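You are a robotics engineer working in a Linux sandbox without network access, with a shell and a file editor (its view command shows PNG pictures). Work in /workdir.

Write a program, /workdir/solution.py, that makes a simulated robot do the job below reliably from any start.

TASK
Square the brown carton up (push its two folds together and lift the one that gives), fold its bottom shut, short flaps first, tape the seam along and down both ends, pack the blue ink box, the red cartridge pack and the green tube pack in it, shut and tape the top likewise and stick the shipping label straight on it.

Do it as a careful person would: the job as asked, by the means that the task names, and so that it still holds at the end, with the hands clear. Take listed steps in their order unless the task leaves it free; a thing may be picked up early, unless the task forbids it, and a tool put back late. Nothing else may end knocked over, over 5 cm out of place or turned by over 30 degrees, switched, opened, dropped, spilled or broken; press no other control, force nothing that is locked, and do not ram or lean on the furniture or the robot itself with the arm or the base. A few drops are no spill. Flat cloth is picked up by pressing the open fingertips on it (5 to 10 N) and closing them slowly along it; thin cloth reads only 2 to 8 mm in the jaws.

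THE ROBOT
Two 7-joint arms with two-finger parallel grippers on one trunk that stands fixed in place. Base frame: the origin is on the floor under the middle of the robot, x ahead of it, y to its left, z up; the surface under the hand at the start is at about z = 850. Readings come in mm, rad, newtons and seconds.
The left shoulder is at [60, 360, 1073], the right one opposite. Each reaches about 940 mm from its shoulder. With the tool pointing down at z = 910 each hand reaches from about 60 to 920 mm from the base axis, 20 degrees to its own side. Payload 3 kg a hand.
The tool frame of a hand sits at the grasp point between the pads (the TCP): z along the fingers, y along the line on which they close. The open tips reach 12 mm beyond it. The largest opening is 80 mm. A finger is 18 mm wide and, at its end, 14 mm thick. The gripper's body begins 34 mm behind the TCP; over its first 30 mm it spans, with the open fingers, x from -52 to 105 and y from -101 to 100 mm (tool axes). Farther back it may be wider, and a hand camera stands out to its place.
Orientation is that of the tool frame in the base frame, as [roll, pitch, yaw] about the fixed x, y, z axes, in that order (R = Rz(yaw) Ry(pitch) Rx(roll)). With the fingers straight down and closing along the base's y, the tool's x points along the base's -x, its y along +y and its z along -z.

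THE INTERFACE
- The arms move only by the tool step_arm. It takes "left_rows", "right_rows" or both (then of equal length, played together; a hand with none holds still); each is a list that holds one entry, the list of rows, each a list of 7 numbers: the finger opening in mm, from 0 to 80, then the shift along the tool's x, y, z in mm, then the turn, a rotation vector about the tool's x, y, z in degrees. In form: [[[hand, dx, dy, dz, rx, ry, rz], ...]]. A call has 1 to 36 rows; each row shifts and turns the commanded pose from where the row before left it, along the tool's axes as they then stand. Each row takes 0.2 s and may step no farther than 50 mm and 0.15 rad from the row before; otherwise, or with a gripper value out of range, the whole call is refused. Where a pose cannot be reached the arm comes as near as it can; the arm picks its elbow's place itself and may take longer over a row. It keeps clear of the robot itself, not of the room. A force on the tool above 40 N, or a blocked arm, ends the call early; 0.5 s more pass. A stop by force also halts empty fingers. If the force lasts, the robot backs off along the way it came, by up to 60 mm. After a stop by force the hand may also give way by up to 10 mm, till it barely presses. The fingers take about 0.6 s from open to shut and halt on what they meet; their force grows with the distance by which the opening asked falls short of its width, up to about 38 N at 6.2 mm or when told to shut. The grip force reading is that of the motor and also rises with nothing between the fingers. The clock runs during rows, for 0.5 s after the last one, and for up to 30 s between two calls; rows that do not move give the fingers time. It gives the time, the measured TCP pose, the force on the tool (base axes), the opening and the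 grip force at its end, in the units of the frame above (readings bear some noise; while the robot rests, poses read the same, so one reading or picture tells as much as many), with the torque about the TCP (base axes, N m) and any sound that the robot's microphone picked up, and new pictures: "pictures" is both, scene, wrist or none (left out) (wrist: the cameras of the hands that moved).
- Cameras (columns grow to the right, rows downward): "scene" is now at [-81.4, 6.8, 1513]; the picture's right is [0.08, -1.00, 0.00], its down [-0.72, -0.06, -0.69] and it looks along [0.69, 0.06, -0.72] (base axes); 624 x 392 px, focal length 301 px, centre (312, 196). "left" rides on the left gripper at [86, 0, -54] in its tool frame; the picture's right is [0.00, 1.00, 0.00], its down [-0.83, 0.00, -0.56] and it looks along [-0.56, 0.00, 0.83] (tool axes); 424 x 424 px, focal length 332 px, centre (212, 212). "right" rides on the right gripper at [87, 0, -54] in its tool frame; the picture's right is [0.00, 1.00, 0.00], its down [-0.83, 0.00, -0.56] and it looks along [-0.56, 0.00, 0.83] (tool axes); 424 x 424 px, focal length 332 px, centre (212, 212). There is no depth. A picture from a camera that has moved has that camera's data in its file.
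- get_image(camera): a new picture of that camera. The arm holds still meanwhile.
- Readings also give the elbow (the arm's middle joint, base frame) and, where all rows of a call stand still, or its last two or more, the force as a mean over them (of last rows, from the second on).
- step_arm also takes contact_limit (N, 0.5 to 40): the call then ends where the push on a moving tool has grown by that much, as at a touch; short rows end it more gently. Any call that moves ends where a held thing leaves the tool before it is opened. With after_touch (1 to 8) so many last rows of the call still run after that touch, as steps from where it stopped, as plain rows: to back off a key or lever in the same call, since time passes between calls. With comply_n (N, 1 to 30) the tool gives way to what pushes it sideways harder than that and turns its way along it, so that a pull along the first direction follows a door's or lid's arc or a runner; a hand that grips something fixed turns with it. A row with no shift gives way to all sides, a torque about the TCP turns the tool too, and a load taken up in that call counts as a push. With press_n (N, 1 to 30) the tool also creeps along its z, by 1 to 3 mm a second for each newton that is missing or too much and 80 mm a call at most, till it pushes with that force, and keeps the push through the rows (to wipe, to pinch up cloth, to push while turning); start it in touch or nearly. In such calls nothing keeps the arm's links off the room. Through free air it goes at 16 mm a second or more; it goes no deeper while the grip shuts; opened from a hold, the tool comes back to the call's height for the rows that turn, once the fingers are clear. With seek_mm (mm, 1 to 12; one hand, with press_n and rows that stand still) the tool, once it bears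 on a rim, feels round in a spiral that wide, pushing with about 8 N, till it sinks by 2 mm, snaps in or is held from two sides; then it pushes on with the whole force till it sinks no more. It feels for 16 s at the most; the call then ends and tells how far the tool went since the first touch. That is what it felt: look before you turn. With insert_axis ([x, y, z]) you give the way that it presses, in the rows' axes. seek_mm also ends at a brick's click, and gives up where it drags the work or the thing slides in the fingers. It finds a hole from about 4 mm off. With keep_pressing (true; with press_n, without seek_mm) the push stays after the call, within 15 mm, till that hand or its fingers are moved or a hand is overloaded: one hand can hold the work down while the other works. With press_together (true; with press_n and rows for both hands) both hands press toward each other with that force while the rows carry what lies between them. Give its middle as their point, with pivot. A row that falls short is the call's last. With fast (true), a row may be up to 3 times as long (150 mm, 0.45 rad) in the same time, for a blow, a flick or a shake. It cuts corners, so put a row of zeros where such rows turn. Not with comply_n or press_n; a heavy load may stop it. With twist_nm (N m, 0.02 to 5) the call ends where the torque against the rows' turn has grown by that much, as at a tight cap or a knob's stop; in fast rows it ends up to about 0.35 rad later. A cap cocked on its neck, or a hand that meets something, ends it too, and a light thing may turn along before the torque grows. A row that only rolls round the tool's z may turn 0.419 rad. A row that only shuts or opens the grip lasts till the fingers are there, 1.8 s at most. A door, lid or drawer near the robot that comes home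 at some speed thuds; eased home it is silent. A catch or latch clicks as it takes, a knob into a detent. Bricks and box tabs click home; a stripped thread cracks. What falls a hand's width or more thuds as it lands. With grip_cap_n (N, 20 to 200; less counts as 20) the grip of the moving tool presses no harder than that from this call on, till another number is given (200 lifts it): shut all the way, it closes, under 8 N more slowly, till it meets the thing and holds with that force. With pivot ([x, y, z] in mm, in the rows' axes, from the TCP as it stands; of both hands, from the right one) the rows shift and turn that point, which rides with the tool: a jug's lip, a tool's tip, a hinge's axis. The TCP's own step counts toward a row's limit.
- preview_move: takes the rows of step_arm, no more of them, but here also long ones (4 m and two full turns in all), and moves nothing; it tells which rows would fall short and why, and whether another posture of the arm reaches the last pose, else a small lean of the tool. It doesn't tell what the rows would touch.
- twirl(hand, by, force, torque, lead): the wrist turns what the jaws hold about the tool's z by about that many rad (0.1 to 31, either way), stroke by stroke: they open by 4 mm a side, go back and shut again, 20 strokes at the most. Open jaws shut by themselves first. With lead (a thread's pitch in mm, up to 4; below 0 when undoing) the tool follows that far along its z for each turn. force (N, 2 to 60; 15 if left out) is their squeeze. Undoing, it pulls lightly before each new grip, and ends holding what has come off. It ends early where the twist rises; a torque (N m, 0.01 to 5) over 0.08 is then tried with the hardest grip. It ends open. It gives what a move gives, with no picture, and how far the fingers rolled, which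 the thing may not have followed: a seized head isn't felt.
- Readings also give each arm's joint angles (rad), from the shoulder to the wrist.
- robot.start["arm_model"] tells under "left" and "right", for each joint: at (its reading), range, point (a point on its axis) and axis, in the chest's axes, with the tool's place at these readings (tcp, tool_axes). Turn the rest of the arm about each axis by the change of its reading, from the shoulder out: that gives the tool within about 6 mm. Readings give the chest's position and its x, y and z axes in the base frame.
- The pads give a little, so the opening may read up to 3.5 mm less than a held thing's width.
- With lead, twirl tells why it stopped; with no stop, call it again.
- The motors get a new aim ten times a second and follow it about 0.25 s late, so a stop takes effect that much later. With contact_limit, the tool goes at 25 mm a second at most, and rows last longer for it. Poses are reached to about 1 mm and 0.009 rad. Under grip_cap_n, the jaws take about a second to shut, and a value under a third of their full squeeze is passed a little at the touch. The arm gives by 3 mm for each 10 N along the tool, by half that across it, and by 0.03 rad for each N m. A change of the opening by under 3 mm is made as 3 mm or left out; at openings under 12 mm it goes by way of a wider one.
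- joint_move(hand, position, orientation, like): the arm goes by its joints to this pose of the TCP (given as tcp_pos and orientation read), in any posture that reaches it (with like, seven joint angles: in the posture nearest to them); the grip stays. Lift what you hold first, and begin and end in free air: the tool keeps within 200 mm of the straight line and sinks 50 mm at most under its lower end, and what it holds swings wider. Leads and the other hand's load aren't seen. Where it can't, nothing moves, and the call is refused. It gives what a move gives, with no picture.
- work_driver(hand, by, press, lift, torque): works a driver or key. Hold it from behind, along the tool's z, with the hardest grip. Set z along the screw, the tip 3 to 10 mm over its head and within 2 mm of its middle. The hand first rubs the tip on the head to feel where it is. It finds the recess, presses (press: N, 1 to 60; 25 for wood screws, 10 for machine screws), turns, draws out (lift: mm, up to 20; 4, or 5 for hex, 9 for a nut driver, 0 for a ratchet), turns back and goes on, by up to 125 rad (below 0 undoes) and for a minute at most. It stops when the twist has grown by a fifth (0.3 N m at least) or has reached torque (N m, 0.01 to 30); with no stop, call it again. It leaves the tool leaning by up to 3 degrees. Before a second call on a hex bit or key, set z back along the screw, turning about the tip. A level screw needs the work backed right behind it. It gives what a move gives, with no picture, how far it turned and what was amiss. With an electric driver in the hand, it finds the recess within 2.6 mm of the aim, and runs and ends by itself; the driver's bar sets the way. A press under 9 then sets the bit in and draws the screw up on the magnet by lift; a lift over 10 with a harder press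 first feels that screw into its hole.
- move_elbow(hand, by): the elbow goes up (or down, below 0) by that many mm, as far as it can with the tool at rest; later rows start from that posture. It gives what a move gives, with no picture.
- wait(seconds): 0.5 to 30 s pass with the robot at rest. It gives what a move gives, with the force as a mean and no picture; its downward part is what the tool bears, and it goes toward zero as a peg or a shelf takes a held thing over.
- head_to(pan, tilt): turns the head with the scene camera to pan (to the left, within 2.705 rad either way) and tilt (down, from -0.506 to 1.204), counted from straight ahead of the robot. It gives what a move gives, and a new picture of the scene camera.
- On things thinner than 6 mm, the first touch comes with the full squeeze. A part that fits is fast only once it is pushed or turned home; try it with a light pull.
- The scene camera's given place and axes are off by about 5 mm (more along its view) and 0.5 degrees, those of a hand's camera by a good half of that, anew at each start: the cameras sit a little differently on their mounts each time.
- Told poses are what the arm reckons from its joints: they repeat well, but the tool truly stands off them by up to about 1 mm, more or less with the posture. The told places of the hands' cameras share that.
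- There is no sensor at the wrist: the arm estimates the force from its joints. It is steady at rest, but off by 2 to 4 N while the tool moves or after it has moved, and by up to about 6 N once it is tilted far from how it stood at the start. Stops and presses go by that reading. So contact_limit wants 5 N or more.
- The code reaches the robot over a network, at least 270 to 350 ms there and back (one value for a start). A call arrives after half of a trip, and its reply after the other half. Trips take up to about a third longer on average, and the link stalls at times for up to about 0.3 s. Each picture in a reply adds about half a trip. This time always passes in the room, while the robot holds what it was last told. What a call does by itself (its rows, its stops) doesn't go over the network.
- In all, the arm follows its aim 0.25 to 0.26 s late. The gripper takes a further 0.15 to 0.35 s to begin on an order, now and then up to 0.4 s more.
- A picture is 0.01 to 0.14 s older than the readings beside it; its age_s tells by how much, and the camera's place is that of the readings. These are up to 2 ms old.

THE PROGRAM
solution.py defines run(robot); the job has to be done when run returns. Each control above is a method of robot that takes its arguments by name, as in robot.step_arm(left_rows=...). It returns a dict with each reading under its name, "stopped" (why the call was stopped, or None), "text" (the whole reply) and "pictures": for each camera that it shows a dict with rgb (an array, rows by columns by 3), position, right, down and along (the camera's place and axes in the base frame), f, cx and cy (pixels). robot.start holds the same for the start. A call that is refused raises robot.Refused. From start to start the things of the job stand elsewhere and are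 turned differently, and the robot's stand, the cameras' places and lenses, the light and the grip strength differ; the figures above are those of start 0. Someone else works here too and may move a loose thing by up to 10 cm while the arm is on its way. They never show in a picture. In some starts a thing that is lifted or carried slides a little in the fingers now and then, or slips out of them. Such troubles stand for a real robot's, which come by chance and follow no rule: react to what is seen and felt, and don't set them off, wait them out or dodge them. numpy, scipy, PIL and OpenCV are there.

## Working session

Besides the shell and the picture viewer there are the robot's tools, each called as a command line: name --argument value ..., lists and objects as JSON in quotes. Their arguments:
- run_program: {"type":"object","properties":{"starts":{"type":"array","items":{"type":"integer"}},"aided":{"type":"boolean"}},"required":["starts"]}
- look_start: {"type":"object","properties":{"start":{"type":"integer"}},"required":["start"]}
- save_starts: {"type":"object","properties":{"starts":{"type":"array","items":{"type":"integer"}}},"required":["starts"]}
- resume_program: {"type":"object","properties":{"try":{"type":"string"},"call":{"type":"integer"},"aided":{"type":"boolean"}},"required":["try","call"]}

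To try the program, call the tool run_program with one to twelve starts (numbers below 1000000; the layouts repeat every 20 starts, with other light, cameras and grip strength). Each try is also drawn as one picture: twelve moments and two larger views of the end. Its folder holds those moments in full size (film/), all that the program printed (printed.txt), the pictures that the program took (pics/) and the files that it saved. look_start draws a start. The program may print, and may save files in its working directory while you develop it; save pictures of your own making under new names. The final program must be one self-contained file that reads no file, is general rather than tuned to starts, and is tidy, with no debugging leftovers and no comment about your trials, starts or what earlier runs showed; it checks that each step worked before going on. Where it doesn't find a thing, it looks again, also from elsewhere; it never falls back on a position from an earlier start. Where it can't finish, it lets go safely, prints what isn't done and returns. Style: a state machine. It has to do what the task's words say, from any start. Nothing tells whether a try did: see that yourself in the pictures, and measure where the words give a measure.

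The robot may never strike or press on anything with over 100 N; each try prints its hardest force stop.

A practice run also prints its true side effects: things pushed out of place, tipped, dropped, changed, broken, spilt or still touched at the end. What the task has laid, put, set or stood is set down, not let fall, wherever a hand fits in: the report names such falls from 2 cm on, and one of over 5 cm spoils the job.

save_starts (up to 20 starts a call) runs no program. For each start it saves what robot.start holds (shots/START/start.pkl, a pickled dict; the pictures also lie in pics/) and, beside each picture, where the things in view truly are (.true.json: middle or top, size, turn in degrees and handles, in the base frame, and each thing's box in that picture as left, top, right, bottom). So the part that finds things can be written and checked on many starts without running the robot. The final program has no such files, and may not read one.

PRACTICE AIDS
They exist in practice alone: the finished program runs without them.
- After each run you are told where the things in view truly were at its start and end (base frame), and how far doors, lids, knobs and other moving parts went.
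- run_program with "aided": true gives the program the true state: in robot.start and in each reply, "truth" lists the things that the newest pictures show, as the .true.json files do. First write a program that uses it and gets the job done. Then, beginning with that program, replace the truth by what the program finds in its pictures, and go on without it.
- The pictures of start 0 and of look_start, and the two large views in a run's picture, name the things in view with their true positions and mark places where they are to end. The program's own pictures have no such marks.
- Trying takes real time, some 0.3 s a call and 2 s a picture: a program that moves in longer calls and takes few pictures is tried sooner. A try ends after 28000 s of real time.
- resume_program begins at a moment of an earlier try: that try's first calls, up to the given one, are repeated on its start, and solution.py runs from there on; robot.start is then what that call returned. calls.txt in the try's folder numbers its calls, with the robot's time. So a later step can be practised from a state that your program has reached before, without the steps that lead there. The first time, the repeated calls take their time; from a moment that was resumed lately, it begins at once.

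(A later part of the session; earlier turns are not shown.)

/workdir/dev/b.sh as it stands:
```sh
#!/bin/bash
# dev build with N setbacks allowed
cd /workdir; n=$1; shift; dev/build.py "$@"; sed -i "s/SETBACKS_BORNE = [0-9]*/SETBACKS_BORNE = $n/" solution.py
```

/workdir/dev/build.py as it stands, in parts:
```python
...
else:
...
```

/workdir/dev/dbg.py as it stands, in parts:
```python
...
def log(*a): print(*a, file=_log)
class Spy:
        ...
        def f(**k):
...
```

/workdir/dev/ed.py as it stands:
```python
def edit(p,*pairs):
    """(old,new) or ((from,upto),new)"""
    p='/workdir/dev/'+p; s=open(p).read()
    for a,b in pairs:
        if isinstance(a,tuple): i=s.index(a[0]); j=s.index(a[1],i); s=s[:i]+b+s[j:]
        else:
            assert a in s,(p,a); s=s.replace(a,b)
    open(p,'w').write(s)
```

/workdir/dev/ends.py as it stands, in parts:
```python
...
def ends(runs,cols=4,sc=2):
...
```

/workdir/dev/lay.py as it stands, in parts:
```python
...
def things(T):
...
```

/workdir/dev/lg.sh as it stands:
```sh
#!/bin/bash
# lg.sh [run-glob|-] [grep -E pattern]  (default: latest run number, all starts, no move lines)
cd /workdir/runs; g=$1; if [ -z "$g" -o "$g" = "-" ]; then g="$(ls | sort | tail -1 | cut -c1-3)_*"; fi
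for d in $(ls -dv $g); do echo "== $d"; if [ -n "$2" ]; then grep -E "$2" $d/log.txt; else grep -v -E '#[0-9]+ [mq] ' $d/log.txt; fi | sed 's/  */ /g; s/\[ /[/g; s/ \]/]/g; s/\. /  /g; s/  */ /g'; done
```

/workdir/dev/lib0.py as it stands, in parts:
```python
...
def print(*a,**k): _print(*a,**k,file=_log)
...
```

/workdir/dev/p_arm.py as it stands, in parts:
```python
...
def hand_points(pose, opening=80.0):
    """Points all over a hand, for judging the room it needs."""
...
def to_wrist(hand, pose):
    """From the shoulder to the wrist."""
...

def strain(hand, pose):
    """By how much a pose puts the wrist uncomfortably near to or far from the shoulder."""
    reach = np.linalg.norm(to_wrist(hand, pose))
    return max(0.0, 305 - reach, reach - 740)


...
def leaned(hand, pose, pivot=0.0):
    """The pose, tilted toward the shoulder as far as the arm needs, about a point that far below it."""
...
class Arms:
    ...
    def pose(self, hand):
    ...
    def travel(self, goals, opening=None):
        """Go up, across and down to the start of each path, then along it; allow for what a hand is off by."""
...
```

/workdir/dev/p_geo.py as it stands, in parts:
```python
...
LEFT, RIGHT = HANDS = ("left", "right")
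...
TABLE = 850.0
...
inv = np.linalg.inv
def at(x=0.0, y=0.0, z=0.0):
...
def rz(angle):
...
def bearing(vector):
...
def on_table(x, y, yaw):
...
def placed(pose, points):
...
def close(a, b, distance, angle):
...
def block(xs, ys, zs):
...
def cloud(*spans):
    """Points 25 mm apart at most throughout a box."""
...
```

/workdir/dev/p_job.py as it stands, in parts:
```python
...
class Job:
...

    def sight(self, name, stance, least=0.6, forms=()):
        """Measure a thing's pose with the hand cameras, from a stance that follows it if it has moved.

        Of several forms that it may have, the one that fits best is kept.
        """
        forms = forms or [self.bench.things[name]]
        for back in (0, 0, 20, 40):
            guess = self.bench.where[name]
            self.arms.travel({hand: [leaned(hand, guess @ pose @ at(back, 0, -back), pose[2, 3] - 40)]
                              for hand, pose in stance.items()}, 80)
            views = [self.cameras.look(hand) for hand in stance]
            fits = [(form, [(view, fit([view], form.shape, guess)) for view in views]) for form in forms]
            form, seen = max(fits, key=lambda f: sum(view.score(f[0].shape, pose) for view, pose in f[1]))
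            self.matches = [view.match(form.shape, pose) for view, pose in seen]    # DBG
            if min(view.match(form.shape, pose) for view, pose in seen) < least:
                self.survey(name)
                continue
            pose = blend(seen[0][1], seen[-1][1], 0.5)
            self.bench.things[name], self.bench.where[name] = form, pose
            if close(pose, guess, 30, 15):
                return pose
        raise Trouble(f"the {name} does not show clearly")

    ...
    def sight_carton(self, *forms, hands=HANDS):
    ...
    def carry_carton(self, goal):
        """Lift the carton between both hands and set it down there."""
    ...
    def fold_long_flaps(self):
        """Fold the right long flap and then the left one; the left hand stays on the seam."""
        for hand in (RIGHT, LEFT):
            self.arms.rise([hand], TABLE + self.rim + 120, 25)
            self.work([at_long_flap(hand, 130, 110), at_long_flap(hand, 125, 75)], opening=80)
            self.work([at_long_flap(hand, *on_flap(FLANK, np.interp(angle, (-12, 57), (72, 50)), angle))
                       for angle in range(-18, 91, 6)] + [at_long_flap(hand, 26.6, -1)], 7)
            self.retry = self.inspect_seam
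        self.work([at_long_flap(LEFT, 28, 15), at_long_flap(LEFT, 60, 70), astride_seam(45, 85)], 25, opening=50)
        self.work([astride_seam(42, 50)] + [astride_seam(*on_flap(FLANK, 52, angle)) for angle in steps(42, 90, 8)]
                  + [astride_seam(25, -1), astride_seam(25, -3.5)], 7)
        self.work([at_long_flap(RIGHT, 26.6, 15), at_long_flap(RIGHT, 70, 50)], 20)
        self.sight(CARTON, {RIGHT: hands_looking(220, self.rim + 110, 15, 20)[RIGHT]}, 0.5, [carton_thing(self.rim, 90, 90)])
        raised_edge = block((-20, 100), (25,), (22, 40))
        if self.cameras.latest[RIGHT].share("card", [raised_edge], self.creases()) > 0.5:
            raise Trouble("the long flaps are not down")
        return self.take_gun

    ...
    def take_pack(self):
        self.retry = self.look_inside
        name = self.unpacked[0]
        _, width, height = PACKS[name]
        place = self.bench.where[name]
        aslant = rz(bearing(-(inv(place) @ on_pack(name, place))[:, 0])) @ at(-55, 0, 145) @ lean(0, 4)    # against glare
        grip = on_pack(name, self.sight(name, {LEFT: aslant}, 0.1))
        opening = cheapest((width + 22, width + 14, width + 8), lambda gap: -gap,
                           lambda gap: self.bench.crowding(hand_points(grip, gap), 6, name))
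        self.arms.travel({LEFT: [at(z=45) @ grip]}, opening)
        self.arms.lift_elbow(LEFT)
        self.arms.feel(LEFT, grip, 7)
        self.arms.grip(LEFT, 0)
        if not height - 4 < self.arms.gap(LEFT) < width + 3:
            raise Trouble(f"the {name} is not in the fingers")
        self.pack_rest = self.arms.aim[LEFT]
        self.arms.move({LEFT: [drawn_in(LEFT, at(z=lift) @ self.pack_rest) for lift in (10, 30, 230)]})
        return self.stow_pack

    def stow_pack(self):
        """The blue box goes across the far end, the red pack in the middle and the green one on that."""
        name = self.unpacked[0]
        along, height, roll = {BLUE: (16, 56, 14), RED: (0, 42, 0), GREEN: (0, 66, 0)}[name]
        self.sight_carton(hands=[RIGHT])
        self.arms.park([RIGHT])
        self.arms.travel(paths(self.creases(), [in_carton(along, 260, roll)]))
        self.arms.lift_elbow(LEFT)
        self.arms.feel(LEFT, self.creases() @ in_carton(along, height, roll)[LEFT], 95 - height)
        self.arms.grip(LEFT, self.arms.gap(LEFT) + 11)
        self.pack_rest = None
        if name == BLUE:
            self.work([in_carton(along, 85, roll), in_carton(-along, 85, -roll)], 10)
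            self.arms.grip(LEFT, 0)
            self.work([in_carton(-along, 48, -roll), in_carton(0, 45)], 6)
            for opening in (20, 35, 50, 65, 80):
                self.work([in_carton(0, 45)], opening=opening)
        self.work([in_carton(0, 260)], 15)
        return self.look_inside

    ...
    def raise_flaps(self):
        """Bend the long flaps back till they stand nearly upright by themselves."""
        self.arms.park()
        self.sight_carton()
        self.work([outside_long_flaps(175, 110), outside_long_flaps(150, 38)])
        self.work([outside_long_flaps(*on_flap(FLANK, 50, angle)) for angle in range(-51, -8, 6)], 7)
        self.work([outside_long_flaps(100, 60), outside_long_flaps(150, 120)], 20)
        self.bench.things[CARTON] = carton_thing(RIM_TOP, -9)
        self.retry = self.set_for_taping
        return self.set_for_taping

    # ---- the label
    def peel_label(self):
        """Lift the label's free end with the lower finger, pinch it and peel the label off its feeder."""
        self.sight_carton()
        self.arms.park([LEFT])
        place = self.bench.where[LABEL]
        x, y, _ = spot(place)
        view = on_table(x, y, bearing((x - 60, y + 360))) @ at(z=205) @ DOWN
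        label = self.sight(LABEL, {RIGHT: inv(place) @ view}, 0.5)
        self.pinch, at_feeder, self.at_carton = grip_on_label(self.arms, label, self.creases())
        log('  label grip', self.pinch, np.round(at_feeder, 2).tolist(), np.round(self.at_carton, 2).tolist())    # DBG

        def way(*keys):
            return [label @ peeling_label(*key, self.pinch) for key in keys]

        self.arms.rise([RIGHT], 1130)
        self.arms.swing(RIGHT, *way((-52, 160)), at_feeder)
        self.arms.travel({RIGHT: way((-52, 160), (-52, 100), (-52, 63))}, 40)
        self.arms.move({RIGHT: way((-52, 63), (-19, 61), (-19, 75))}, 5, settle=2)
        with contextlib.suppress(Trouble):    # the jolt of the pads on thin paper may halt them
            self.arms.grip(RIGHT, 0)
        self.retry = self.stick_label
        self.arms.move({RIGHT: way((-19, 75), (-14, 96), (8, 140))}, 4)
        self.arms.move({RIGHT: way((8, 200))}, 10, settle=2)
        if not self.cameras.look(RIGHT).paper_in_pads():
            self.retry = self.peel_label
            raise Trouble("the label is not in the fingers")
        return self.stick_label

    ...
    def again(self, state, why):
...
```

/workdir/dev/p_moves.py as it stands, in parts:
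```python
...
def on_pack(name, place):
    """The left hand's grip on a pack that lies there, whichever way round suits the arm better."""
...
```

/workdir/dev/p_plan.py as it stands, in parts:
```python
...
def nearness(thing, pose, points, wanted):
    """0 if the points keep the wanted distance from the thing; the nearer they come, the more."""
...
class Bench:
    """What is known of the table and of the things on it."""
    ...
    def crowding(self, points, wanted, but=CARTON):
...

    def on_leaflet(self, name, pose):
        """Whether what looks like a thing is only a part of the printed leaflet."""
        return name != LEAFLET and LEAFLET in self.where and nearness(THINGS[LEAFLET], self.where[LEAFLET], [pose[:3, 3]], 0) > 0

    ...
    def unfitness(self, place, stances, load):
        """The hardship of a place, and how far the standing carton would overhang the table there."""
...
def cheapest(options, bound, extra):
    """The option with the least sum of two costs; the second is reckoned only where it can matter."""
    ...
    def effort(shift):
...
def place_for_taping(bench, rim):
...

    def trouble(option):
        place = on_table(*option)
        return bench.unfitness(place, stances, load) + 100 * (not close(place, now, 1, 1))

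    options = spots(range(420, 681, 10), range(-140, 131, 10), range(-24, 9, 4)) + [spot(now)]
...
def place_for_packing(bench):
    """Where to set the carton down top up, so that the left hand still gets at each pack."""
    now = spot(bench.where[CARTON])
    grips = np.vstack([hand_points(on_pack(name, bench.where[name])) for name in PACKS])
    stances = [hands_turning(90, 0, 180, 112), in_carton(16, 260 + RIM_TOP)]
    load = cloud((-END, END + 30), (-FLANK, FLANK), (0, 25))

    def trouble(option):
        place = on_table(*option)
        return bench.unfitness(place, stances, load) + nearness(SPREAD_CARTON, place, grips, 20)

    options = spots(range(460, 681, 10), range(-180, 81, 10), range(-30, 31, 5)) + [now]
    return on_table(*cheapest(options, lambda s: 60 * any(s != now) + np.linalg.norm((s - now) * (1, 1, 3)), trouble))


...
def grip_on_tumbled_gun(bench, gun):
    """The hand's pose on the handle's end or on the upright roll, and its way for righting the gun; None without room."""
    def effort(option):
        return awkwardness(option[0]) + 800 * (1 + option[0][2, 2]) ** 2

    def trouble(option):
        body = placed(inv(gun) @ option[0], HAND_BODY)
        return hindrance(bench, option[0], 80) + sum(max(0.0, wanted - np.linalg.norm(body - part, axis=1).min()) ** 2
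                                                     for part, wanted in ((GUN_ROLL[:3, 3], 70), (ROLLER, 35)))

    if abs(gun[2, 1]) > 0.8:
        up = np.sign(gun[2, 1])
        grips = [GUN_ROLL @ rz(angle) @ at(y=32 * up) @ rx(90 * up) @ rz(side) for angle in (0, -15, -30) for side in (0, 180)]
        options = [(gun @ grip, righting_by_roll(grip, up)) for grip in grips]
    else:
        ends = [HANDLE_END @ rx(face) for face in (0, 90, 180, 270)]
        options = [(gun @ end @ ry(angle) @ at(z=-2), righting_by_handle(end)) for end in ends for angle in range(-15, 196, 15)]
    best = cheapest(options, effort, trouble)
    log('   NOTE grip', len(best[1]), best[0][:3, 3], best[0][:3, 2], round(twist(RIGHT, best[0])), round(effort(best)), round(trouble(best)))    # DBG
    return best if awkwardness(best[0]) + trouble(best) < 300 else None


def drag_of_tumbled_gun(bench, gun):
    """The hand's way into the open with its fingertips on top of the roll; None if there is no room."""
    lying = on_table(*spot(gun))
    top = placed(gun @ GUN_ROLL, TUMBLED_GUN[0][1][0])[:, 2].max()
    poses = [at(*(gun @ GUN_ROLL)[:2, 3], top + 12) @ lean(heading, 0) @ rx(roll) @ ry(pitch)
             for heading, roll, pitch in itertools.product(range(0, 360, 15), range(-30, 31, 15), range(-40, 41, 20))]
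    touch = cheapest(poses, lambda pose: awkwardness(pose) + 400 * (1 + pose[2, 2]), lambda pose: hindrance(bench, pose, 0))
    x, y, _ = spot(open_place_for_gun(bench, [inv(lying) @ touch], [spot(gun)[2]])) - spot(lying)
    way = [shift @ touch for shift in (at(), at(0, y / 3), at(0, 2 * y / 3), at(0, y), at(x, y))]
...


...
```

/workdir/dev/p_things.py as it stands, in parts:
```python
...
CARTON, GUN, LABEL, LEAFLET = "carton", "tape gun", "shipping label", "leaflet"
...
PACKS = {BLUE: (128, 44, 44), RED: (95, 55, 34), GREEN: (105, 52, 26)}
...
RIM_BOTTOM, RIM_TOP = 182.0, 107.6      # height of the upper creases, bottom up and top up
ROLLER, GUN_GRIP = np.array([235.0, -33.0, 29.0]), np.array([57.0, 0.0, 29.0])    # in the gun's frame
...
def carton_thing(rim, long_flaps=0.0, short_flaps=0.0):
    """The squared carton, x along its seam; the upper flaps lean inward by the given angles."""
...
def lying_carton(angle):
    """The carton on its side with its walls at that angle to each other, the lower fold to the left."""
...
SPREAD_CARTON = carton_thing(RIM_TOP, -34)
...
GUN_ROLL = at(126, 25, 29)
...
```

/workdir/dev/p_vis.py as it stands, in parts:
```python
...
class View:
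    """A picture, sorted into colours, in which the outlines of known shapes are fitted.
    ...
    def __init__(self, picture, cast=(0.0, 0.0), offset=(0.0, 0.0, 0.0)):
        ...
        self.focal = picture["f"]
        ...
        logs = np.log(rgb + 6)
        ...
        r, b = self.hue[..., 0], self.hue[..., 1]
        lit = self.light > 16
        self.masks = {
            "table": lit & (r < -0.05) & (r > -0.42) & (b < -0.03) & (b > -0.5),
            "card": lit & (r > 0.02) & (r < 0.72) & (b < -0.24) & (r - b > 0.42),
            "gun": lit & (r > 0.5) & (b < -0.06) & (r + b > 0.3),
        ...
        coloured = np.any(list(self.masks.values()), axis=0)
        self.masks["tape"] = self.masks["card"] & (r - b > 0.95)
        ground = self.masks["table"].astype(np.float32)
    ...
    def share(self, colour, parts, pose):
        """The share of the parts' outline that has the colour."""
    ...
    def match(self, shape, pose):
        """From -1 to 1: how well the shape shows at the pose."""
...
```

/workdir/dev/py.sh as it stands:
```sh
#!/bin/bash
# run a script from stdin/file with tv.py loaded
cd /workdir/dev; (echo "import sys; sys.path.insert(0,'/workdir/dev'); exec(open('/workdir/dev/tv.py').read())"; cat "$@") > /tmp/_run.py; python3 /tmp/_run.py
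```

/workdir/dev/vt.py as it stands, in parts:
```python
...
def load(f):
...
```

View /tmp/m.png

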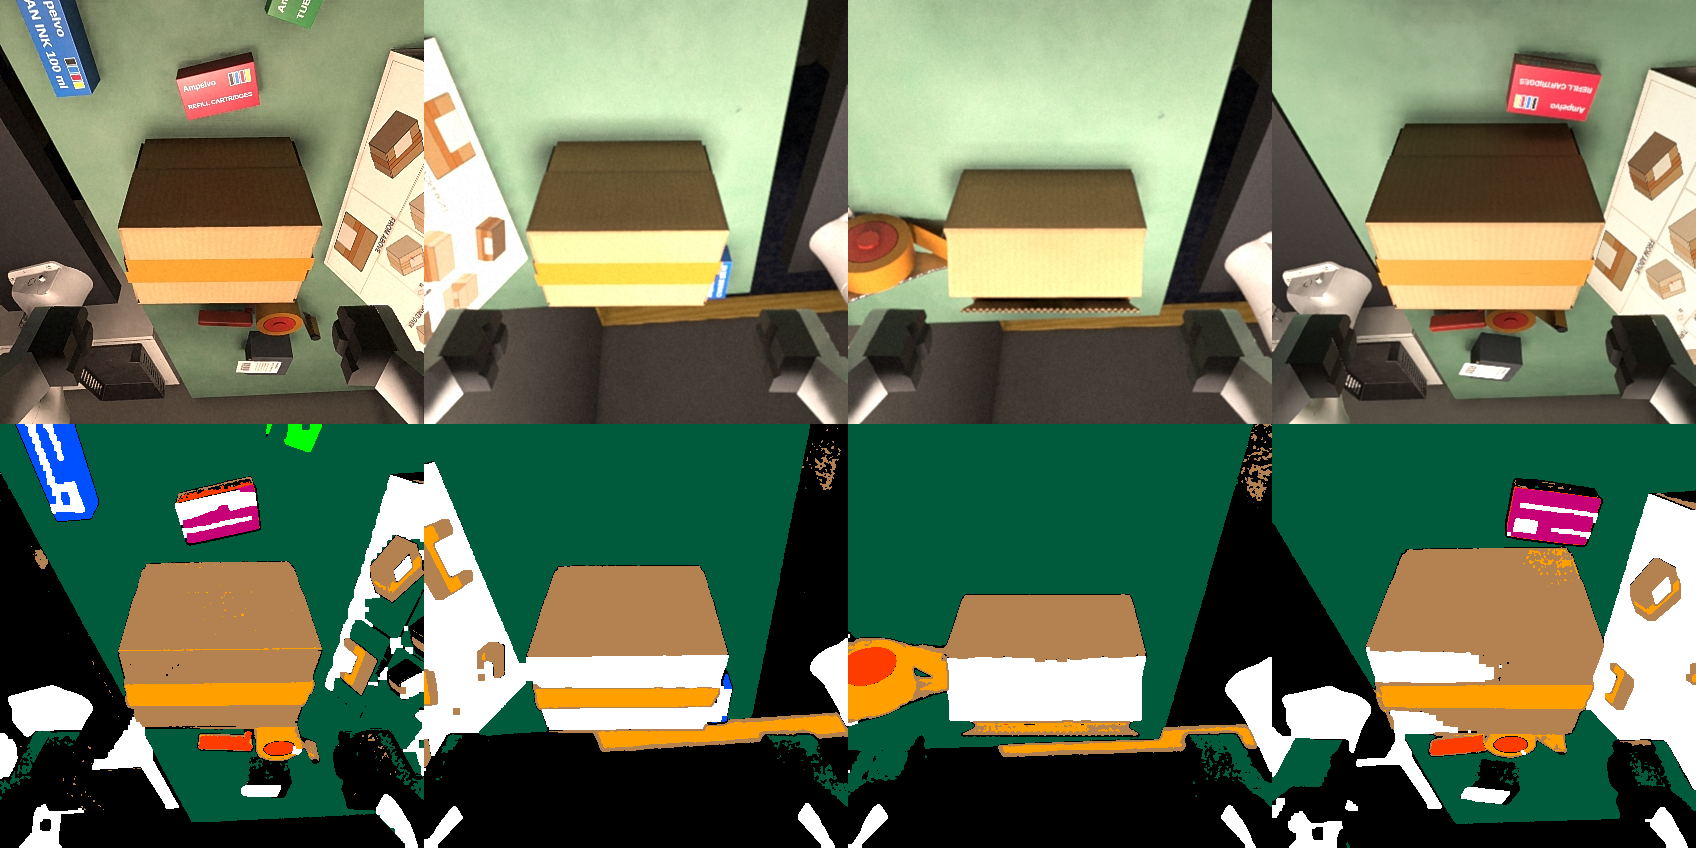

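```bash
cd /workdir; cp dev/p_vis.py /tmp/p_vis_old.py; python3 - <<'E'
import sys; sys.path.insert(0,'/workdir/dev')
from ed import edit
edit('p_vis.py',
("""        lit = self.light > 16
""","""        lit = self.light > 16
        bleached = (rgb[..., 0] > 246) & (rgb[..., 2] < 218) & (r < 0.4) & (b < -0.17)    # brown in so much light that its red is cut off
"""),
('"table": lit & (r < -0.05)','"table": lit & ~bleached & (r < -0.05)'),
('"card": lit & (r > 0.02)','"card": bleached | lit & (r > 0.02)'),
('self.masks["card"] & (r - b > 0.95)','self.masks["card"] & (r - b > 0.95) | bleached & (b < -0.6)'))
E
cat > /tmp/a.py <<'E'
import re
from multiprocessing import Pool
G=dict(globals()); exec(open('/tmp/p_vis_old.py').read(),G); Old=G['View']
def one(d):
    run=d.split('/')[-1]; o=[]; cov=[]; lab=[]; st=''
    try: S=pickle.load(open(sorted(glob.glob(d+'/st*.st'))[-1],'rb'))
    except Exception: return run,[],[],[],0
    def both(n,c):
        p=load(f'{d}/c{n:03d}{c[0]}.pkl'); a=(np.median(S[5][c] or [(0,0)],axis=0),np.median(S[6][c] or [(0,0,0)],axis=0)); return p,Old(p,*a),View(p,*a)
    for l in open(d+'/log.txt'):
        if re.match('[A-Z_]+ #',l): st=l.split()[0]
        m=re.search(r'#(\d+) sight carton \[(.*?)\].*fit \[(.*?)\] (\S+)',l)
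        if m:
            n=int(m[1]); pose=on_table(*map(float,m[2].split())); ang=float(m[4]); k=len(m[3].split())
            for i,c in ((n,'right'),(n-1,'left'))[:k]:
                p,a,b=both(i,c); rim=p['rim']
                th=lying_carton(ang) if st in('MAKE_ROOM','SQUARE_UP') else carton_thing(rim,ang,90 if ang>45 else 0)
                o.append((a.match(th.shape,pose),b.match(th.shape,pose)))
                if st=='INSPECT_SEAM' and c=='right':
                    cr=pose@at(z=rim); f=lambda v,y:v.share('tape',[block((-104,104),y,(1.6,))],cr)
                    cov.append([round(100*x) for x in (f(a,(-10,10)),f(b,(-10,10)),f(b,(-65,-35)))])
        m=re.search(r'snap label4 (\d+)r',l)
        if m:
            p,a,b=both(int(m[1]),'right'); cr=p['where'][CARTON]@at(z=RIM_TOP)@at(-5,-25,1.6)
            lab.append([round(100*v.share('card',[block((-50,50),y,(0,))],cr)) for y in((-33,33),(55,90)) for v in(a,b)])
    return run,o,cov,lab,np.median(S[5]['right'],axis=0).round(2).tolist()
ds={}
for d in sorted(glob.glob('/workdir/runs/0[5-8]*')):
    if d.split('/')[-1]>='057' and os.path.exists(d+'/log.txt') and open(d+'/log.txt').read().count('sight carton')>12: ds[d.split('start')[-1]]=d
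for run,o,cov,lab,c in Pool(8).map(one,ds.values()):
    if o: o=np.array(o); print(run,'min',(100*o.min(0)).round(),'worst change',round(100*(o[:,1]-o[:,0]).min()),cov,lab,'%.2f %.2f'%tuple(c))
E
nproc; time dev/py.sh /tmp/a.py
```

```text
2
079_start40 min [94. 94.] worst change 0 [[0, 0, 0], [0, 0, 0]] [] 0.01 0.01
058_start52 min [92. 92.] worst change 0 [[100, 100, 0], [100, 100, 0]] [] 0.00 -0.00
058_start47 min [71. 93.] worst change 0 [[100, 100, 0], [100, 100, 0]] [] -0.01 0.04
085_start53 min [89. 89.] worst change 0 [[100, 100, 0], [100, 100, 0]] [[0, 0, 100, 100]] 0.03 -0.01
058_start54 min [92. 92.] worst change 0 [[100, 100, 0], [100, 100, 0]] [] -0.00 -0.03
085_start55 min [83. 83.] worst change 0 [[0, 0, 0], [100, 100, 0], [100, 100, 0]] [[0, 0, 100, 100]] 0.04 -0.02
085_start56 min [71. 71.] worst change 0 [[100, 100, 0]] [] 0.04 0.01
065_start42 min [90. 90.] worst change 0 [[100, 100, 0], [100, 100, 0]] [[0, 0, 100, 100]] -0.05 0.07
065_start43 min [89. 89.] worst change 0 [[100, 100, 0], [100, 100, 0]] [[0, 0, 100, 100]] 0.03 0.03
065_start48 min [91. 91.] worst change 0 [[100, 100, 0], [100, 100, 0]] [[0, 0, 100, 100]] 0.01 -0.03
065_start51 min [88. 92.] worst change 0 [[100, 100, 0], [100, 100, 0]] [[0, 0, 100, 100]] 0.01 0.02
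085_start57 min [92. 92.] worst change 0 [[100, 100, 0], [100, 100, 0]] [[0, 0, 100, 100]] 0.00 0.01
065_start59 min [91. 91.] worst change 0 [[100, 100, 0], [100, 100, 0]] [[0, 0, 100, 100]] -0.01 0.03
079_start41 min [92. 92.] worst change 0 [[100, 100, 0], [100, 100, 0]] [[0, 0, 100, 100]] 0.00 -0.02
085_start44 min [93. 93.] worst change 0 [[100, 100, 0], [0, 0, 0], [100, 100, 0]] [[0, 0, 100, 100]] -0.05 0.04
078_start45 min [91. 91.] worst change 0 [[100, 100, 0], [100, 100, 0]] [[0, 0, 100, 100]] -0.02 0.05
082_start46 min [93. 93.] worst change 0 [[100, 100, 0], [0, 0, 0], [0, 0, 0], [0, 0, 0]] [] -0.01 0.04
085_start58 min [60. 87.] worst change 0 [[100, 100, 0], [0, 0, 0]] [] 0.04 0.01
085_start50 min [88. 88.] worst change 0 [[100, 100, 0], [0, 0, 0], [0, 0, 0], [100, 100, 0]] [[0, 0, 100, 100]] 0.01 -0.01
085_start63 min [92. 92.] worst change 0 [[100, 100, 0], [100, 100, 0]] [[0, 0, 100, 100]] 0.05 -0.02
085_start60 min [75. 90.] worst change 0 [[100, 100, 0], [100, 100, 0]] [[0, 0, 100, 100]] 0.07 0.02
real	0m11.492s
user	0m21.129s
sys	0m0.869s
```

```bash
cd /workdir; cat dev/plans.py; (dev/py.sh /workdir/dev/plans.py > /tmp/plans_old.txt 2>&1); python3 - <<'E'
import sys; sys.path.insert(0,'/workdir/dev')
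from ed import edit
edit('p_arm.py',
('''def strain(hand, pose):''','''def wrist_points(hand, pose):
    """Points all over the forearm's end, which stands out from the hand toward the elbow."""
    to_elbow = ((0, 0, 270) - 0.8 * to_wrist(hand, pose)) @ pose[:3, :3]
    return placed(pose @ rz(bearing(to_elbow)), cloud((50, 130), (-95, 95), (-210, -160)))


def strain(hand, pose):'''))
edit('p_plan.py',
('''    def on_leaflet(self''','''    def lifted_clear(self, pose, but):
        """A hand's pose, raised till it is clear of the things."""
        while self.crowding(hand_points(pose), 15, but):
            pose = at(z=5) @ pose
        return pose

    def on_leaflet(self'''),
('''    grips = np.vstack([hand_points(on_pack(name, bench.where[name])) for name in PACKS])
''','''    grips = [on_pack(name, pose) for name, pose in bench.where.items() if name in PACKS]
    hands, wrists = np.vstack([hand_points(grip) for grip in grips]), np.vstack([wrist_points(LEFT, grip) for grip in grips])
'''),
('''    def trouble(option):
        place = on_table(*option)
        return bench.unfitness(place, stances, load) + nearness(SPREAD_CARTON, place, grips, 20)
''','''    def effort(option):
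        askew = option[2] - bearing(option - (60, 360, 0))    # the forearm should not come in over the near flap
        return 60 * any(option != now) + np.linalg.norm((option - now) * (1, 1, 3)) + max(0.0, 27 - askew) ** 2

    def trouble(option):
        place = on_table(*option)
        return (bench.unfitness(place, stances, load) + nearness(SPREAD_CARTON, place, hands, 20)
                + 0.2 * nearness(SPREAD_CARTON, place, wrists, 10))
'''),
("cheapest(options, lambda s: 60 * any(s != now) + np.linalg.norm((s - now) * (1, 1, 3)), trouble)","cheapest(options, effort, trouble)"),
('''                                                     for part, wanted in ((GUN_ROLL[:3, 3], 70), (ROLLER, 35)))''',
 '''                                                     for part, wanted in ((GUN_ROLL[:3, 3], 70), (ROLLER, 35), (GUN_GRIP, 35)))'''),
("    if abs(gun[2, 1]) > 0.8:","    if abs(gun[2, 2]) < 0.55:"),
("for angle in (0, -15, -30) for side in (0, 180)]","for angle in range(-45, 46, 15) for side in (0, 180)]"),
("TUMBLED_GUN[0][1][0])[:, 2].max()","TUMBLED_GUN[1][1][0])[:, 2].max()"))
edit('p_job.py',
("least=0.6, forms","least=0.5, forms"),
('''            self.arms.travel({hand: [leaned(hand, guess @ pose @ at(back, 0, -back), pose[2, 3] - 40)]
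                              for hand, pose in stance.items()}, 80)
''','''            poses = {hand: self.bench.lifted_clear(guess @ pose @ at(back, 0, -back), name) for hand, pose in stance.items()}
            self.arms.travel({hand: [leaned(hand, pose, pose[2, 3] - TABLE - 40)] for hand, pose in poses.items()}, 80)
'''),
("[RIGHT]}, 0.5, [carton_thing(self.rim, 90, 90)])","[RIGHT]}, forms=[carton_thing(self.rim, 90, 90)])"),
("{RIGHT: inv(place) @ view}, 0.5)","{RIGHT: inv(place) @ view})"),
('''        opening = cheapest((width + 22, width + 14, width + 8), lambda gap: -gap,
                           lambda gap: self.bench.crowding(hand_points(grip, gap), 6, name))
''','''        carton = self.bench.where[CARTON]
        if nearness(SPREAD_CARTON, carton, hand_points(grip), 3) and not close(place_for_packing(self.bench), carton, 15, 5):
            return self.again(self.raise_flaps, "it lies too near to the carton")
        opening = cheapest((width + 20, width + 14, width + 8), lambda gap: -gap,
                           lambda gap: self.bench.crowding(hand_points(grip, gap), 14 + 5 * self.setbacks, name))
'''),
("RED: (0, 42, 0)","RED: (-3, 42, -4)"),
('''        self.retry = self.set_for_taping
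        return self.set_for_taping
''','''        self.retry = self.make_way if self.unpacked else self.set_for_taping
        return self.retry

    def make_way(self):
        """Carry the carton away from the packs that are still to go in."""
        self.sight_carton()
        self.carry_carton(place_for_packing(self.bench))
        self.retry = self.spread_flaps
        return self.spread_flaps
'''))
E
cat dev/build.py | grep -n STATE; (dev/py.sh /workdir/dev/plans.py > /tmp/plans_new.txt 2>&1); diff /tmp/plans_old.txt /tmp/plans_new.txt | sed 's/  */ /g; s/\. / /g' | cut -c1-200
```

```text
for f in('p_arm','p_moves','p_plan'): exec(open(f'/workdir/dev/{f}.py').read())
from multiprocessing import Pool
class R: start=pickle.load(open('/workdir/shots/0/start.pkl','rb'))
A=Arms(R)
def bench_of(k):
    l=L[k]; b=Bench(); v=View(load(l['dir']+'/scene.pkl')); v=View(load(l['dir']+'/scene.pkl'),v.cast()); b.table=v.table()
    for n,t in b.things.items():
        p=v.find(t.shape,t.yaws)
        if p is not None: x,y,a=spot(p); b.where[n]=on_table(x,y,wrap(a,180) if n==CARTON else a)
    return b
def one(k):
    b=bench_of(k); s=f'{k:2d} {len(b.where)}'
    def rep(tag,p,rim=None):
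        b.where[CARTON]=p; o=f' {tag}{spot(p).round().astype(int)}'
        if tag=='st': o+=f"{stretch(RIGHT,p@hands_at_flanks(RIM_BOTTOM,125,155)[RIGHT]):.0f}"
        if tag=='pk': o+=f"{stretch(LEFT,p@at(z=RIM_TOP)@in_carton(0,260)[LEFT]):.0f}"
        if rim:
            b.things[CARTON]=carton_thing(rim,90,90)
            for t in (-54,-63):
                q=p@at(z=rim)@gun_at(-133,-44,t)@DEEP_GRIP; o+=f" {np.linalg.norm(to_wrist(RIGHT,q)):.0f}/{cramp(RIGHT,q):.0f}"
        return o
    s+=rep('sq',place_for_squaring(b))+rep('st',place_for_standing(b)@STOOD_UP)+rep('tb',place_for_taping(b,RIM_BOTTOM),RIM_BOTTOM)
    if all(n in b.where for n in PACKS): s+=rep('pk',place_for_packing(b))
    for n in PACKS: b.where.pop(n,None)
    s+=rep('tt',place_for_taping(b,RIM_TOP),RIM_TOP)
    return ' '.join(s.replace('. ',' ').replace('[ ','[').split())
if 'NOPLANS' not in globals():
  with Pool(2) as P: print('\n'.join(P.map(one,sorted(L))))
13:    src+=open('/workdir/dev/dbg.py').read()+f'STATE_NAMES={names}\nSTOP_AT=[{st[0]!r},{st[1]}]\nRESUME={res!r}\nQUIET=True\n'
1c1
< 0 7 sq[534 -66 41] st[530 -30 58]723 tb[570 0 -8] 298/0 283/0 pk[590 -60 -30]645 tt[570 10 -8] 301/0 292/0
---
> 0 7 sq[534 -66 41] st[530 -30 58]723 tb[570 0 -8] 298/0 283/0 pk[640 30 -5]658 tt[570 10 -8] 301/0 292/0
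4,6c4,6
< 3 7 sq[537 -26 0] st[520 -20 43]643 tb[560 10 -8] 297/0 282/0 pk[560 0 -10]612 tt[560 0 -10] 290/0 282/0
< 4 7 sq[564 -57 24] st[540 0 43]664 tb[560 10 -8] 297/0 282/0 pk[570 -10 -10]625 tt[570 -10 -10] 290/0 282/0
< 5 7 sq[486 -22 -10] st[520 -20 43]643 tb[560 10 -8] 297/0 282/0 pk[560 0 -10]612 tt[560 0 -10] 290/0 282/0
---
> 3 7 sq[537 -26 0] st[520 -20 43]643 tb[560 10 -8] 297/0 282/0 pk[550 0 -10]606 tt[570 10 -8] 301/0 292/0
> 4 7 sq[564 -57 24] st[540 0 43]664 tb[560 10 -8] 297/0 282/0 pk[570 -20 -10]632 tt[570 10 -8] 301/0 292/0
> 5 7 sq[486 -22 -10] st[520 -20 43]643 tb[560 10 -8] 297/0 282/0 pk[550 -10 -10]612 tt[570 10 -8] 301/0 292/0
16,17c16,17
< 15 7 sq[456 -76 -8] st[500 -50 43]623 tb[520 10 -12] 277/3 267/8 pk[500 -60 -25]596 tt[520 100 0] 323/0 314/0
< 16 7 sq[460 32 27] st[470 20 28]520 tb[480 60 -4] 277/0 265/4 pk[460 -40 -20]566 tt[460 110 0] 298/1 292/3
---
> 15 7 sq[456 -76 -8] st[500 -50 43]623 tb[520 10 -12] 277/3 267/8 pk[500 -80 -15]623 tt[520 100 0] 323/0 314/0
> 16 7 sq[460 32 27] st[470 20 28]520 tb[480 60 -4] 277/0 265/4 pk[460 -50 -10]585 tt[460 110 0] 298/1 292/3
```

```bash
cd /workdir; cat dev/build.py | head -12; cat > /tmp/a.py <<'E'
import re
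for f in('p_arm','p_moves','p_plan'): exec(open(f'/workdir/dev/{f}.py').read())
ds={}
for d in sorted(glob.glob('/workdir/runs/0[5-8]*')):
    if d.split('/')[-1]>='057' and os.path.exists(d+'/log.txt') and open(d+'/log.txt').read().count('sight carton')>12: ds[int(d.split('start')[-1])%20]=d
for k,d in sorted(ds.items()):
    o=[]; th=None
    for l in open(d+'/log.txt'):
        if re.match('[A-Z_]+ #',l): st=l.split()[0]
        m=re.search(r'#(\d+) sight (.*?) \[(.*?)\].*fit \[(.*?)\] (\S+)',l)
        if m:
            n=int(m[1]); name=m[2]; ang=float(m[5])
            for i,c in (((n,'left'),) if name in PACKS else ((n,'right'),(n-1,'left'))[:len(m[4].split())]):
                p=load(f'{d}/c{i:03d}{c[0]}.pkl'); b=Bench(); b.where=p['where']
                if name==CARTON: th=lying_carton(ang) if st in('MAKE_ROOM','SQUARE_UP') else carton_thing(p['rim'],ang,90 if ang>45 else 0)
                b.things[CARTON]=th
                up=(b.lifted_clear(p['tcp'][c],name)-p['tcp'][c])[2,3]
                if up: o.append((st.lower(),name[:4],c[0],round(up)))
                if name in PACKS:
                    g=on_pack(name,on_table(*map(float,m[3].split()))); x=20-nearness(SPREAD_CARTON,b.where[CARTON],hand_points(g),20)**.5
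                    if x<12: o.append((name[:4],'near',round(x)))
    if o: print(k,o)
E
dev/py.sh /tmp/a.py; cat > /tmp/e.py <<'E'
ends('085_*',4,0.8)
E
cat dev/ends.py; dev/py.sh /tmp/e.py
```

```text
#!/usr/bin/env python3
"""build.py [final] [stop=state:n] [resume=RUN:CALL]"""
import sys,re,glob,zlib,base64,py_compile
a=dict((x.split('=')+[''])[:2] for x in sys.argv[1:])
src=''.join(open(f'/workdir/dev/p_{m}.py').read() for m in('geo','vis','things','arm','moves','plan','job'))
if 'final' in a: src=re.sub(r'.*# DBG\n','',src)
else:
    job=src[src.index('class Job'):]
    defs=set(re.findall(r'    def (\w+)\(self\):',job)); names=sorted(n for n in defs if re.search(r'(self|job)\.'+n+r'\b(?!\()',job))
    st=(a.get('stop','-')+':1').split(':'); res=''
    if 'resume' in a:
        r,c=a['resume'].split(':'); res=base64.b64encode(zlib.compress(open(glob.glob(f'/workdir/runs/{r}/st{int(c):03d}.st')[0],'rb').read())).decode()
0 [('take_pack', 'red ', 'l', 10)]
1 [('blue', 'near', 12), ('take_pack', 'red ', 'l', 25)]
2 [('red ', 'near', 11)]
6 [('blue', 'near', 11)]
7 [('blue', 'near', 7)]
10 [('blue', 'near', 0)]
14 [('gree', 'near', 11)]
16 [('take_pack', 'red ', 'l', 15), ('take_pack', 'red ', 'l', 55), ('red ', 'near', -41), ('take_pack', 'red ', 'l', 60), ('red ', 'near', -88), ('take_pack', 'red ', 'l', 15), ('red ', 'near', -28), ('take_pack', 'red ', 'l', 15), ('red ', 'near', -26), ('take_pack', 'red ', 'l', 15), ('red ', 'near', -24), ('take_pack', 'red ', 'l', 15), ('red ', 'near', -24)]
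18 [('take_pack', 'red ', 'l', 15)]
def unwrap(v,sgn,sc=2):
    P=v.p['where'][CARTON]; rim=v.p['rim']
    ys=np.arange(-80,80,1/sc); ss=np.arange(-30,110,1/sc)
    Y,S=np.meshgrid(ys,ss); X=np.where(S<0,END+1.6+S,END+1.6)*sgn; Z=np.where(S<0,rim+1.6,rim+1.6-S)
    px=v.pixels(placed(P,np.dstack([X,Y,Z]))).astype(np.float32)
    im=cv2.remap(v.p['rgb'].astype(np.float32),px[...,0],px[...,1],cv2.INTER_LINEAR)
    w=S>=0; im[w]*=130/np.median(im[w][:,0]); return im.clip(0,255).astype(np.uint8)
def ends(runs,cols=4,sc=2):
    ims=[]
    for r,n in snaps(runs,'ends'):
        if n[-1]=='s': continue
        im=np.ascontiguousarray(unwrap(RV(r,n),1 if n[-1]=='l' else -1,sc)); cv2.putText(im,r.split('start')[1]+' '+('far' if n[-1]=='l' else 'near'),(2,14),0,.45,(0,0,0),1); ims.append(im)
    show(ims,cols)
(1232, 512, 3)
```

```bash
cd /workdir; cat > /tmp/e.py <<'E'
ends('085_*',14,0.8)
E
dev/py.sh /tmp/e.py; grep -n "def show" -A6 dev/vt.py | grep -o "/tmp/[a-z]*.png"
```

```text
(336, 1792, 3)
/tmp/m.png
```

View /tmp/m.png

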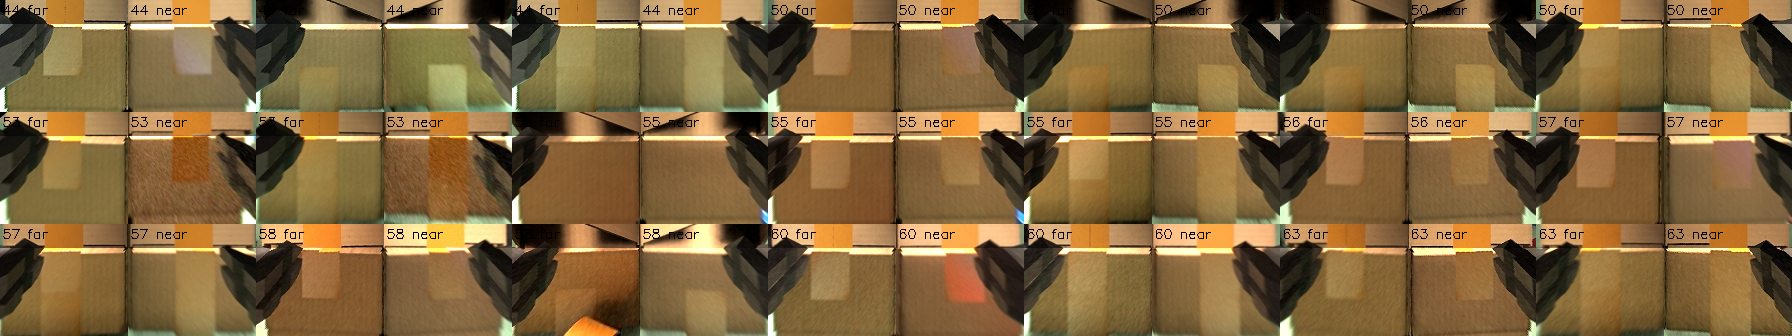

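```bash
cd /workdir; grep -n "make_way\|lifted_clear\|bleached" dev/p_*.py | cut -c1-120
```

```text
dev/p_job.py:58:            poses = {hand: self.bench.lifted_clear(guess @ pose @ at(back, 0, -back), name) for hand, po
dev/p_job.py:522:        self.retry = self.make_way if self.unpacked else self.set_for_taping
dev/p_job.py:525:    def make_way(self):
dev/p_plan.py:25:    def lifted_clear(self, pose, but):
dev/p_vis.py:25:        bleached = (rgb[..., 0] > 246) & (rgb[..., 2] < 218) & (r < 0.4) & (b < -0.17)    # brown in so 
dev/p_vis.py:27:            "table": lit & ~bleached & (r < -0.05) & (r > -0.42) & (b < -0.03) & (b > -0.5),
dev/p_vis.py:28:            "card": bleached | lit & (r > 0.02) & (r < 0.72) & (b < -0.24) & (r - b > 0.42),
dev/p_vis.py:35:        self.masks["tape"] = self.masks["card"] & (r - b > 0.95) | bleached & (b < -0.6)
```

```bash
cd /workdir; dev/b.sh 2 resume=085_start56:118 stop=set_for_taping:1; cat >> solution.py <<'E'
_pfp = place_for_packing; _first = [1]
def place_for_packing(bench):
    return on_table(490, 15, -3) if _first and _first.pop() else _pfp(bench)
E
python3 -m py_compile solution.py; grep STATE_NAMES= solution.py
```

```text
1866 lines
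STATE_NAMES=['fetch_gun', 'fold_long_flaps', 'fold_short_flaps', 'give_up', 'inspect_seam', 'look_around', 'look_inside', 'make_room', 'make_way', 'peel_label', 'press_label', 'raise_flaps', 'recover', 'return_gun', 'set_for_taping', 'spread_flaps', 'square_up', 'stick_label', 'stow_pack', 'take_gun', 'take_pack', 'tape', 'turn_over']
```

resume_program --try "085_start56" --call 118 --aided true

```text
start 56: the program ran to its end; ended at 543 s after 105 calls; force stops 0; side effects: none; picture: runs/086_start56/film.png
truly, at the start (base frame, mm): blue ink box middle [495.0, 309.0, 872.0], turned -2.0 degrees; brown carton inside top [306.0, 47.0, 928.0], turned -75.0 degrees; red cartridge pack middle [590.0, 172.0, 867.0], turned 165.0 degrees; green tube pack middle [642.0, 327.0, 863.0], turned 53.0 degrees; shipping label middle [420.0, -525.0, 925.0], turned -112.0 degrees; carton leaflet middle [779.0, -44.0, 983.0], turned -95.0 degrees; red tape gun middle [465.0, -322.0, 879.0], turned 4.0 degrees; brown carton back top flap middle [479.0, -60.0, 861.0], turned to 0.0 degrees (shut 90.0, open 0.0); brown carton left top flap middle [426.0, 117.0, 858.0], turned to 0.0 degrees (shut 90.0, open 0.0); brown carton front top flap middle [440.0, 84.0, 852.0], turned to 0.0 degrees (shut 90.0, open 0.0); brown carton back wall middle [391.0, -84.0, 861.0], turned to 178.0 degrees (shut 90.0, open 0.0); brown carton left wall middle [342.0, 94.0, 858.0], turned to 2.0 degrees (shut 90.0, open 0.0)
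truly, at the end (base frame, mm): brown carton middle [499.0, 26.0, 905.0], turned -15.0 degrees; blue ink box middle [551.0, -66.0, 880.0], turned -105.0 degrees; red cartridge pack middle [519.0, 129.0, 867.0], turned 176.0 degrees; green tube pack middle [642.0, 327.0, 863.0], turned 53.0 degrees; shipping label middle [420.0, -525.0, 925.0], turned -112.0 degrees; label feeder middle [444.0, -534.0, 887.0], turned -112.0 degrees; red tape gun middle [471.0, -322.0, 879.0], turned 4.0 degrees; brown carton back top flap middle [457.0, -143.0, 990.0], turned to -34.8 degrees (shut 90.0, open 0.0); brown carton back wall middle [462.0, -123.0, 906.0], turned to 90.6 degrees (shut 90.0, open 0.0); brown carton right top flap middle [589.0, -76.0, 993.0], turned to 0.0 degrees (shut 90.0, open 0.0); brown carton front top flap middle [505.0, 48.0, 989.0], turned to -34.8 degrees (shut 90.0, open 0.0)
truly, parts that move: brown carton back top flap turns from 90 (shut) to 0 (open) degrees: 0 at the start, -71.7 to 1.9 on the way, -34.8 at the end; brown carton left top flap turns from 90 (shut) to 0 (open) degrees: 0 at the start, -2.6 to 0 on the way, -1.4 at the end; brown carton front top flap turns from 90 (shut) to 0 (open) degrees: 0 at the start, -72 to 7 on the way, -34.8 at the end; brown carton back wall turns from 90 (shut) to 0 (open) degrees: 178 at the start, 53.7 to 178 on the way, 90.6 at the end; brown carton left wall turns from 90 (shut) to 0 (open) degrees: 2 at the start, 2 to 126.3 on the way, 89.4 at the end; brown carton left bottom flap turns from 90 (shut) to 0 (open) degrees: 0 at the start, 0 to 90 on the way, 89.7 at the end; brown carton front bottom flap turns from 90 (shut) to 0 (open) degrees: 0 at the start, -12.7 to 90.2 on the way,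 89.9 at the end; brown carton back bottom flap turns from 90 (shut) to 0 (open) degrees: 0 at the start, -1.4 to 90.3 on the way, 89.7 at the end
Could not yet pack the red cartridge pack: it lies too near to the carton.
Could not yet pack the red cartridge pack: stopped in row 8 (left hand): the force on the tool changed by as much as was asked; the commanded pose now lies on the row's line, as far along as the tool got.
Could not yet pack the red cartridge pack: it lies too near to the carton.
Not done: pack the red cartridge pack, pack the green tube pack, shut and tape its top, stick the label on.
```

```bash
cd /workdir; dev/lg.sh - | grep -v -E 'as far as the arm' | cut -c1-150 | head -60; ls runs/086_start56/c*s.png
```

```text
== 086_start56
TURN_OVER #118 t307
 #121 sight carton [494.2 44.1 -1.9] err [0.7 3.1 0.2] fit [52 60] 0.0 bbf=90 fbf=90 bw=90 rbf=90 lbf=90 rw=90 lw=90 ftf=1 
 place_for_packing [490 15 -3.] 0.0s
SPREAD_FLAPS #130 t341
 #133 sight carton [492 18.3 -3.] err [0.5 3.3 0.1] fit [96 97] 0.0 ftf=1 bw=90 lw=90 bbf=90 rw=90 fbf=90 
 #139 sight carton [492.1 20.6 -3.] err [0.6 2.1 -0.2] fit [97 98] -34 btf=-34 ftf=-34 bw=90 lw=90 rw=90 bbf=90 fbf=90 
TAKE_PACK #143 t366
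 #145 sight blue ink box [493.1 309.4 -2.6] err [-1.9 0.4 -0.6] fit [84] 0.0 
STOW_PACK #150 t381
 #152 sight carton [493.3 19 -2.8] err [1.8 0.5 -0.] fit [98] -34 btf=-34 ftf=-34 bw=90 rw=90 lw=90 bbf=90 lbf=90 
LOOK_INSIDE #168 t424
TAKE_PACK #170 t426
 #172 sight red cartridge pack [586.5 173.5 -14.8] err [-3.5 1.5 0.2] fit [82] 0.0 
 place_for_packing [480 -50 -15.] 1.0s
AGAIN it lies too near to the carton
RAISE_FLAPS #172 t431
 #177 sight carton [502 19.2 -2.8] err [-0.5 2.2 0.3] fit [95 95] -34 btf=-34 ftf=-34 bw=90 ltf=-2 lw=90 bbf=90 rw=90 fbf=90 
MAKE_WAY #180 t449
 #183 sight carton [502 23.7 -2.9] err [0.5 2.2 -0.1] fit [95 97] -9 ftf=-8 btf=-15 bw=91 ltf=-1 rw=89 lw=89 fbf=90 bbf=90 
 place_for_packing [480 -50 -15.] 1.2s
SPREAD_FLAPS #192 t477
 #195 sight carton [480.2 -48.2 -14.8] err [0.2 1.8 0.3] fit [96 97] -9 btf=-15 ftf=-8 bw=91 ltf=-1 rw=89 lw=89 fbf=90 bbf=90 
 #201 sight carton [480.7 -46 -14.4] err [0.2 2 0.] fit [95 95] -34 btf=-35 ftf=-35 bw=91 ltf=-1 rw=89 lw=89 bbf=90 fbf=90 
TAKE_PACK #205 t502
 #207 sight red cartridge pack [585.9 173.4 -14.8] err [-4.1 1.4 0.2] fit [81] 0.0 
 #210 T stopped in row 8 (left hand): the force on the tool changed by as much as was asked; the commanded pose now lies on the row's line, as far alo
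TROUBLE take_pack stopped in row 8 (left hand): the force on the tool changed by as much as was asked; the commanded pose now lies on the row's line, 
 S ftf=-35 rbf=90 rw=89 lw=89 bbf=90 ltf=-1 bw=91 
AGAIN stopped in row 8 (left hand): the force on the tool changed by as much as was asked; the commanded pose now lies on the row's line, as far along
RECOVER #211 t513
LOOK_INSIDE #216 t521
TAKE_PACK #218 t531
 #220 sight red cartridge pack [516.1 129 -4.4] err [-2.9 -0 -0.4] fit [82] 0.0 
 place_for_packing [470 -110 -15.] 0.6s
AGAIN it lies too near to the carton
GIVE_UP #220 t537
END #223 t543
runs/086_start56/c211s.png
runs/086_start56/c216s.png
```

```bash
cd /workdir; grep -E "^FETCH_GUN" runs/085_start58/log.txt | head -1; dev/b.sh 4 resume=085_start58:319 stop=peel_label:1
```

```text
FETCH_GUN #319 t794
1866 lines
```

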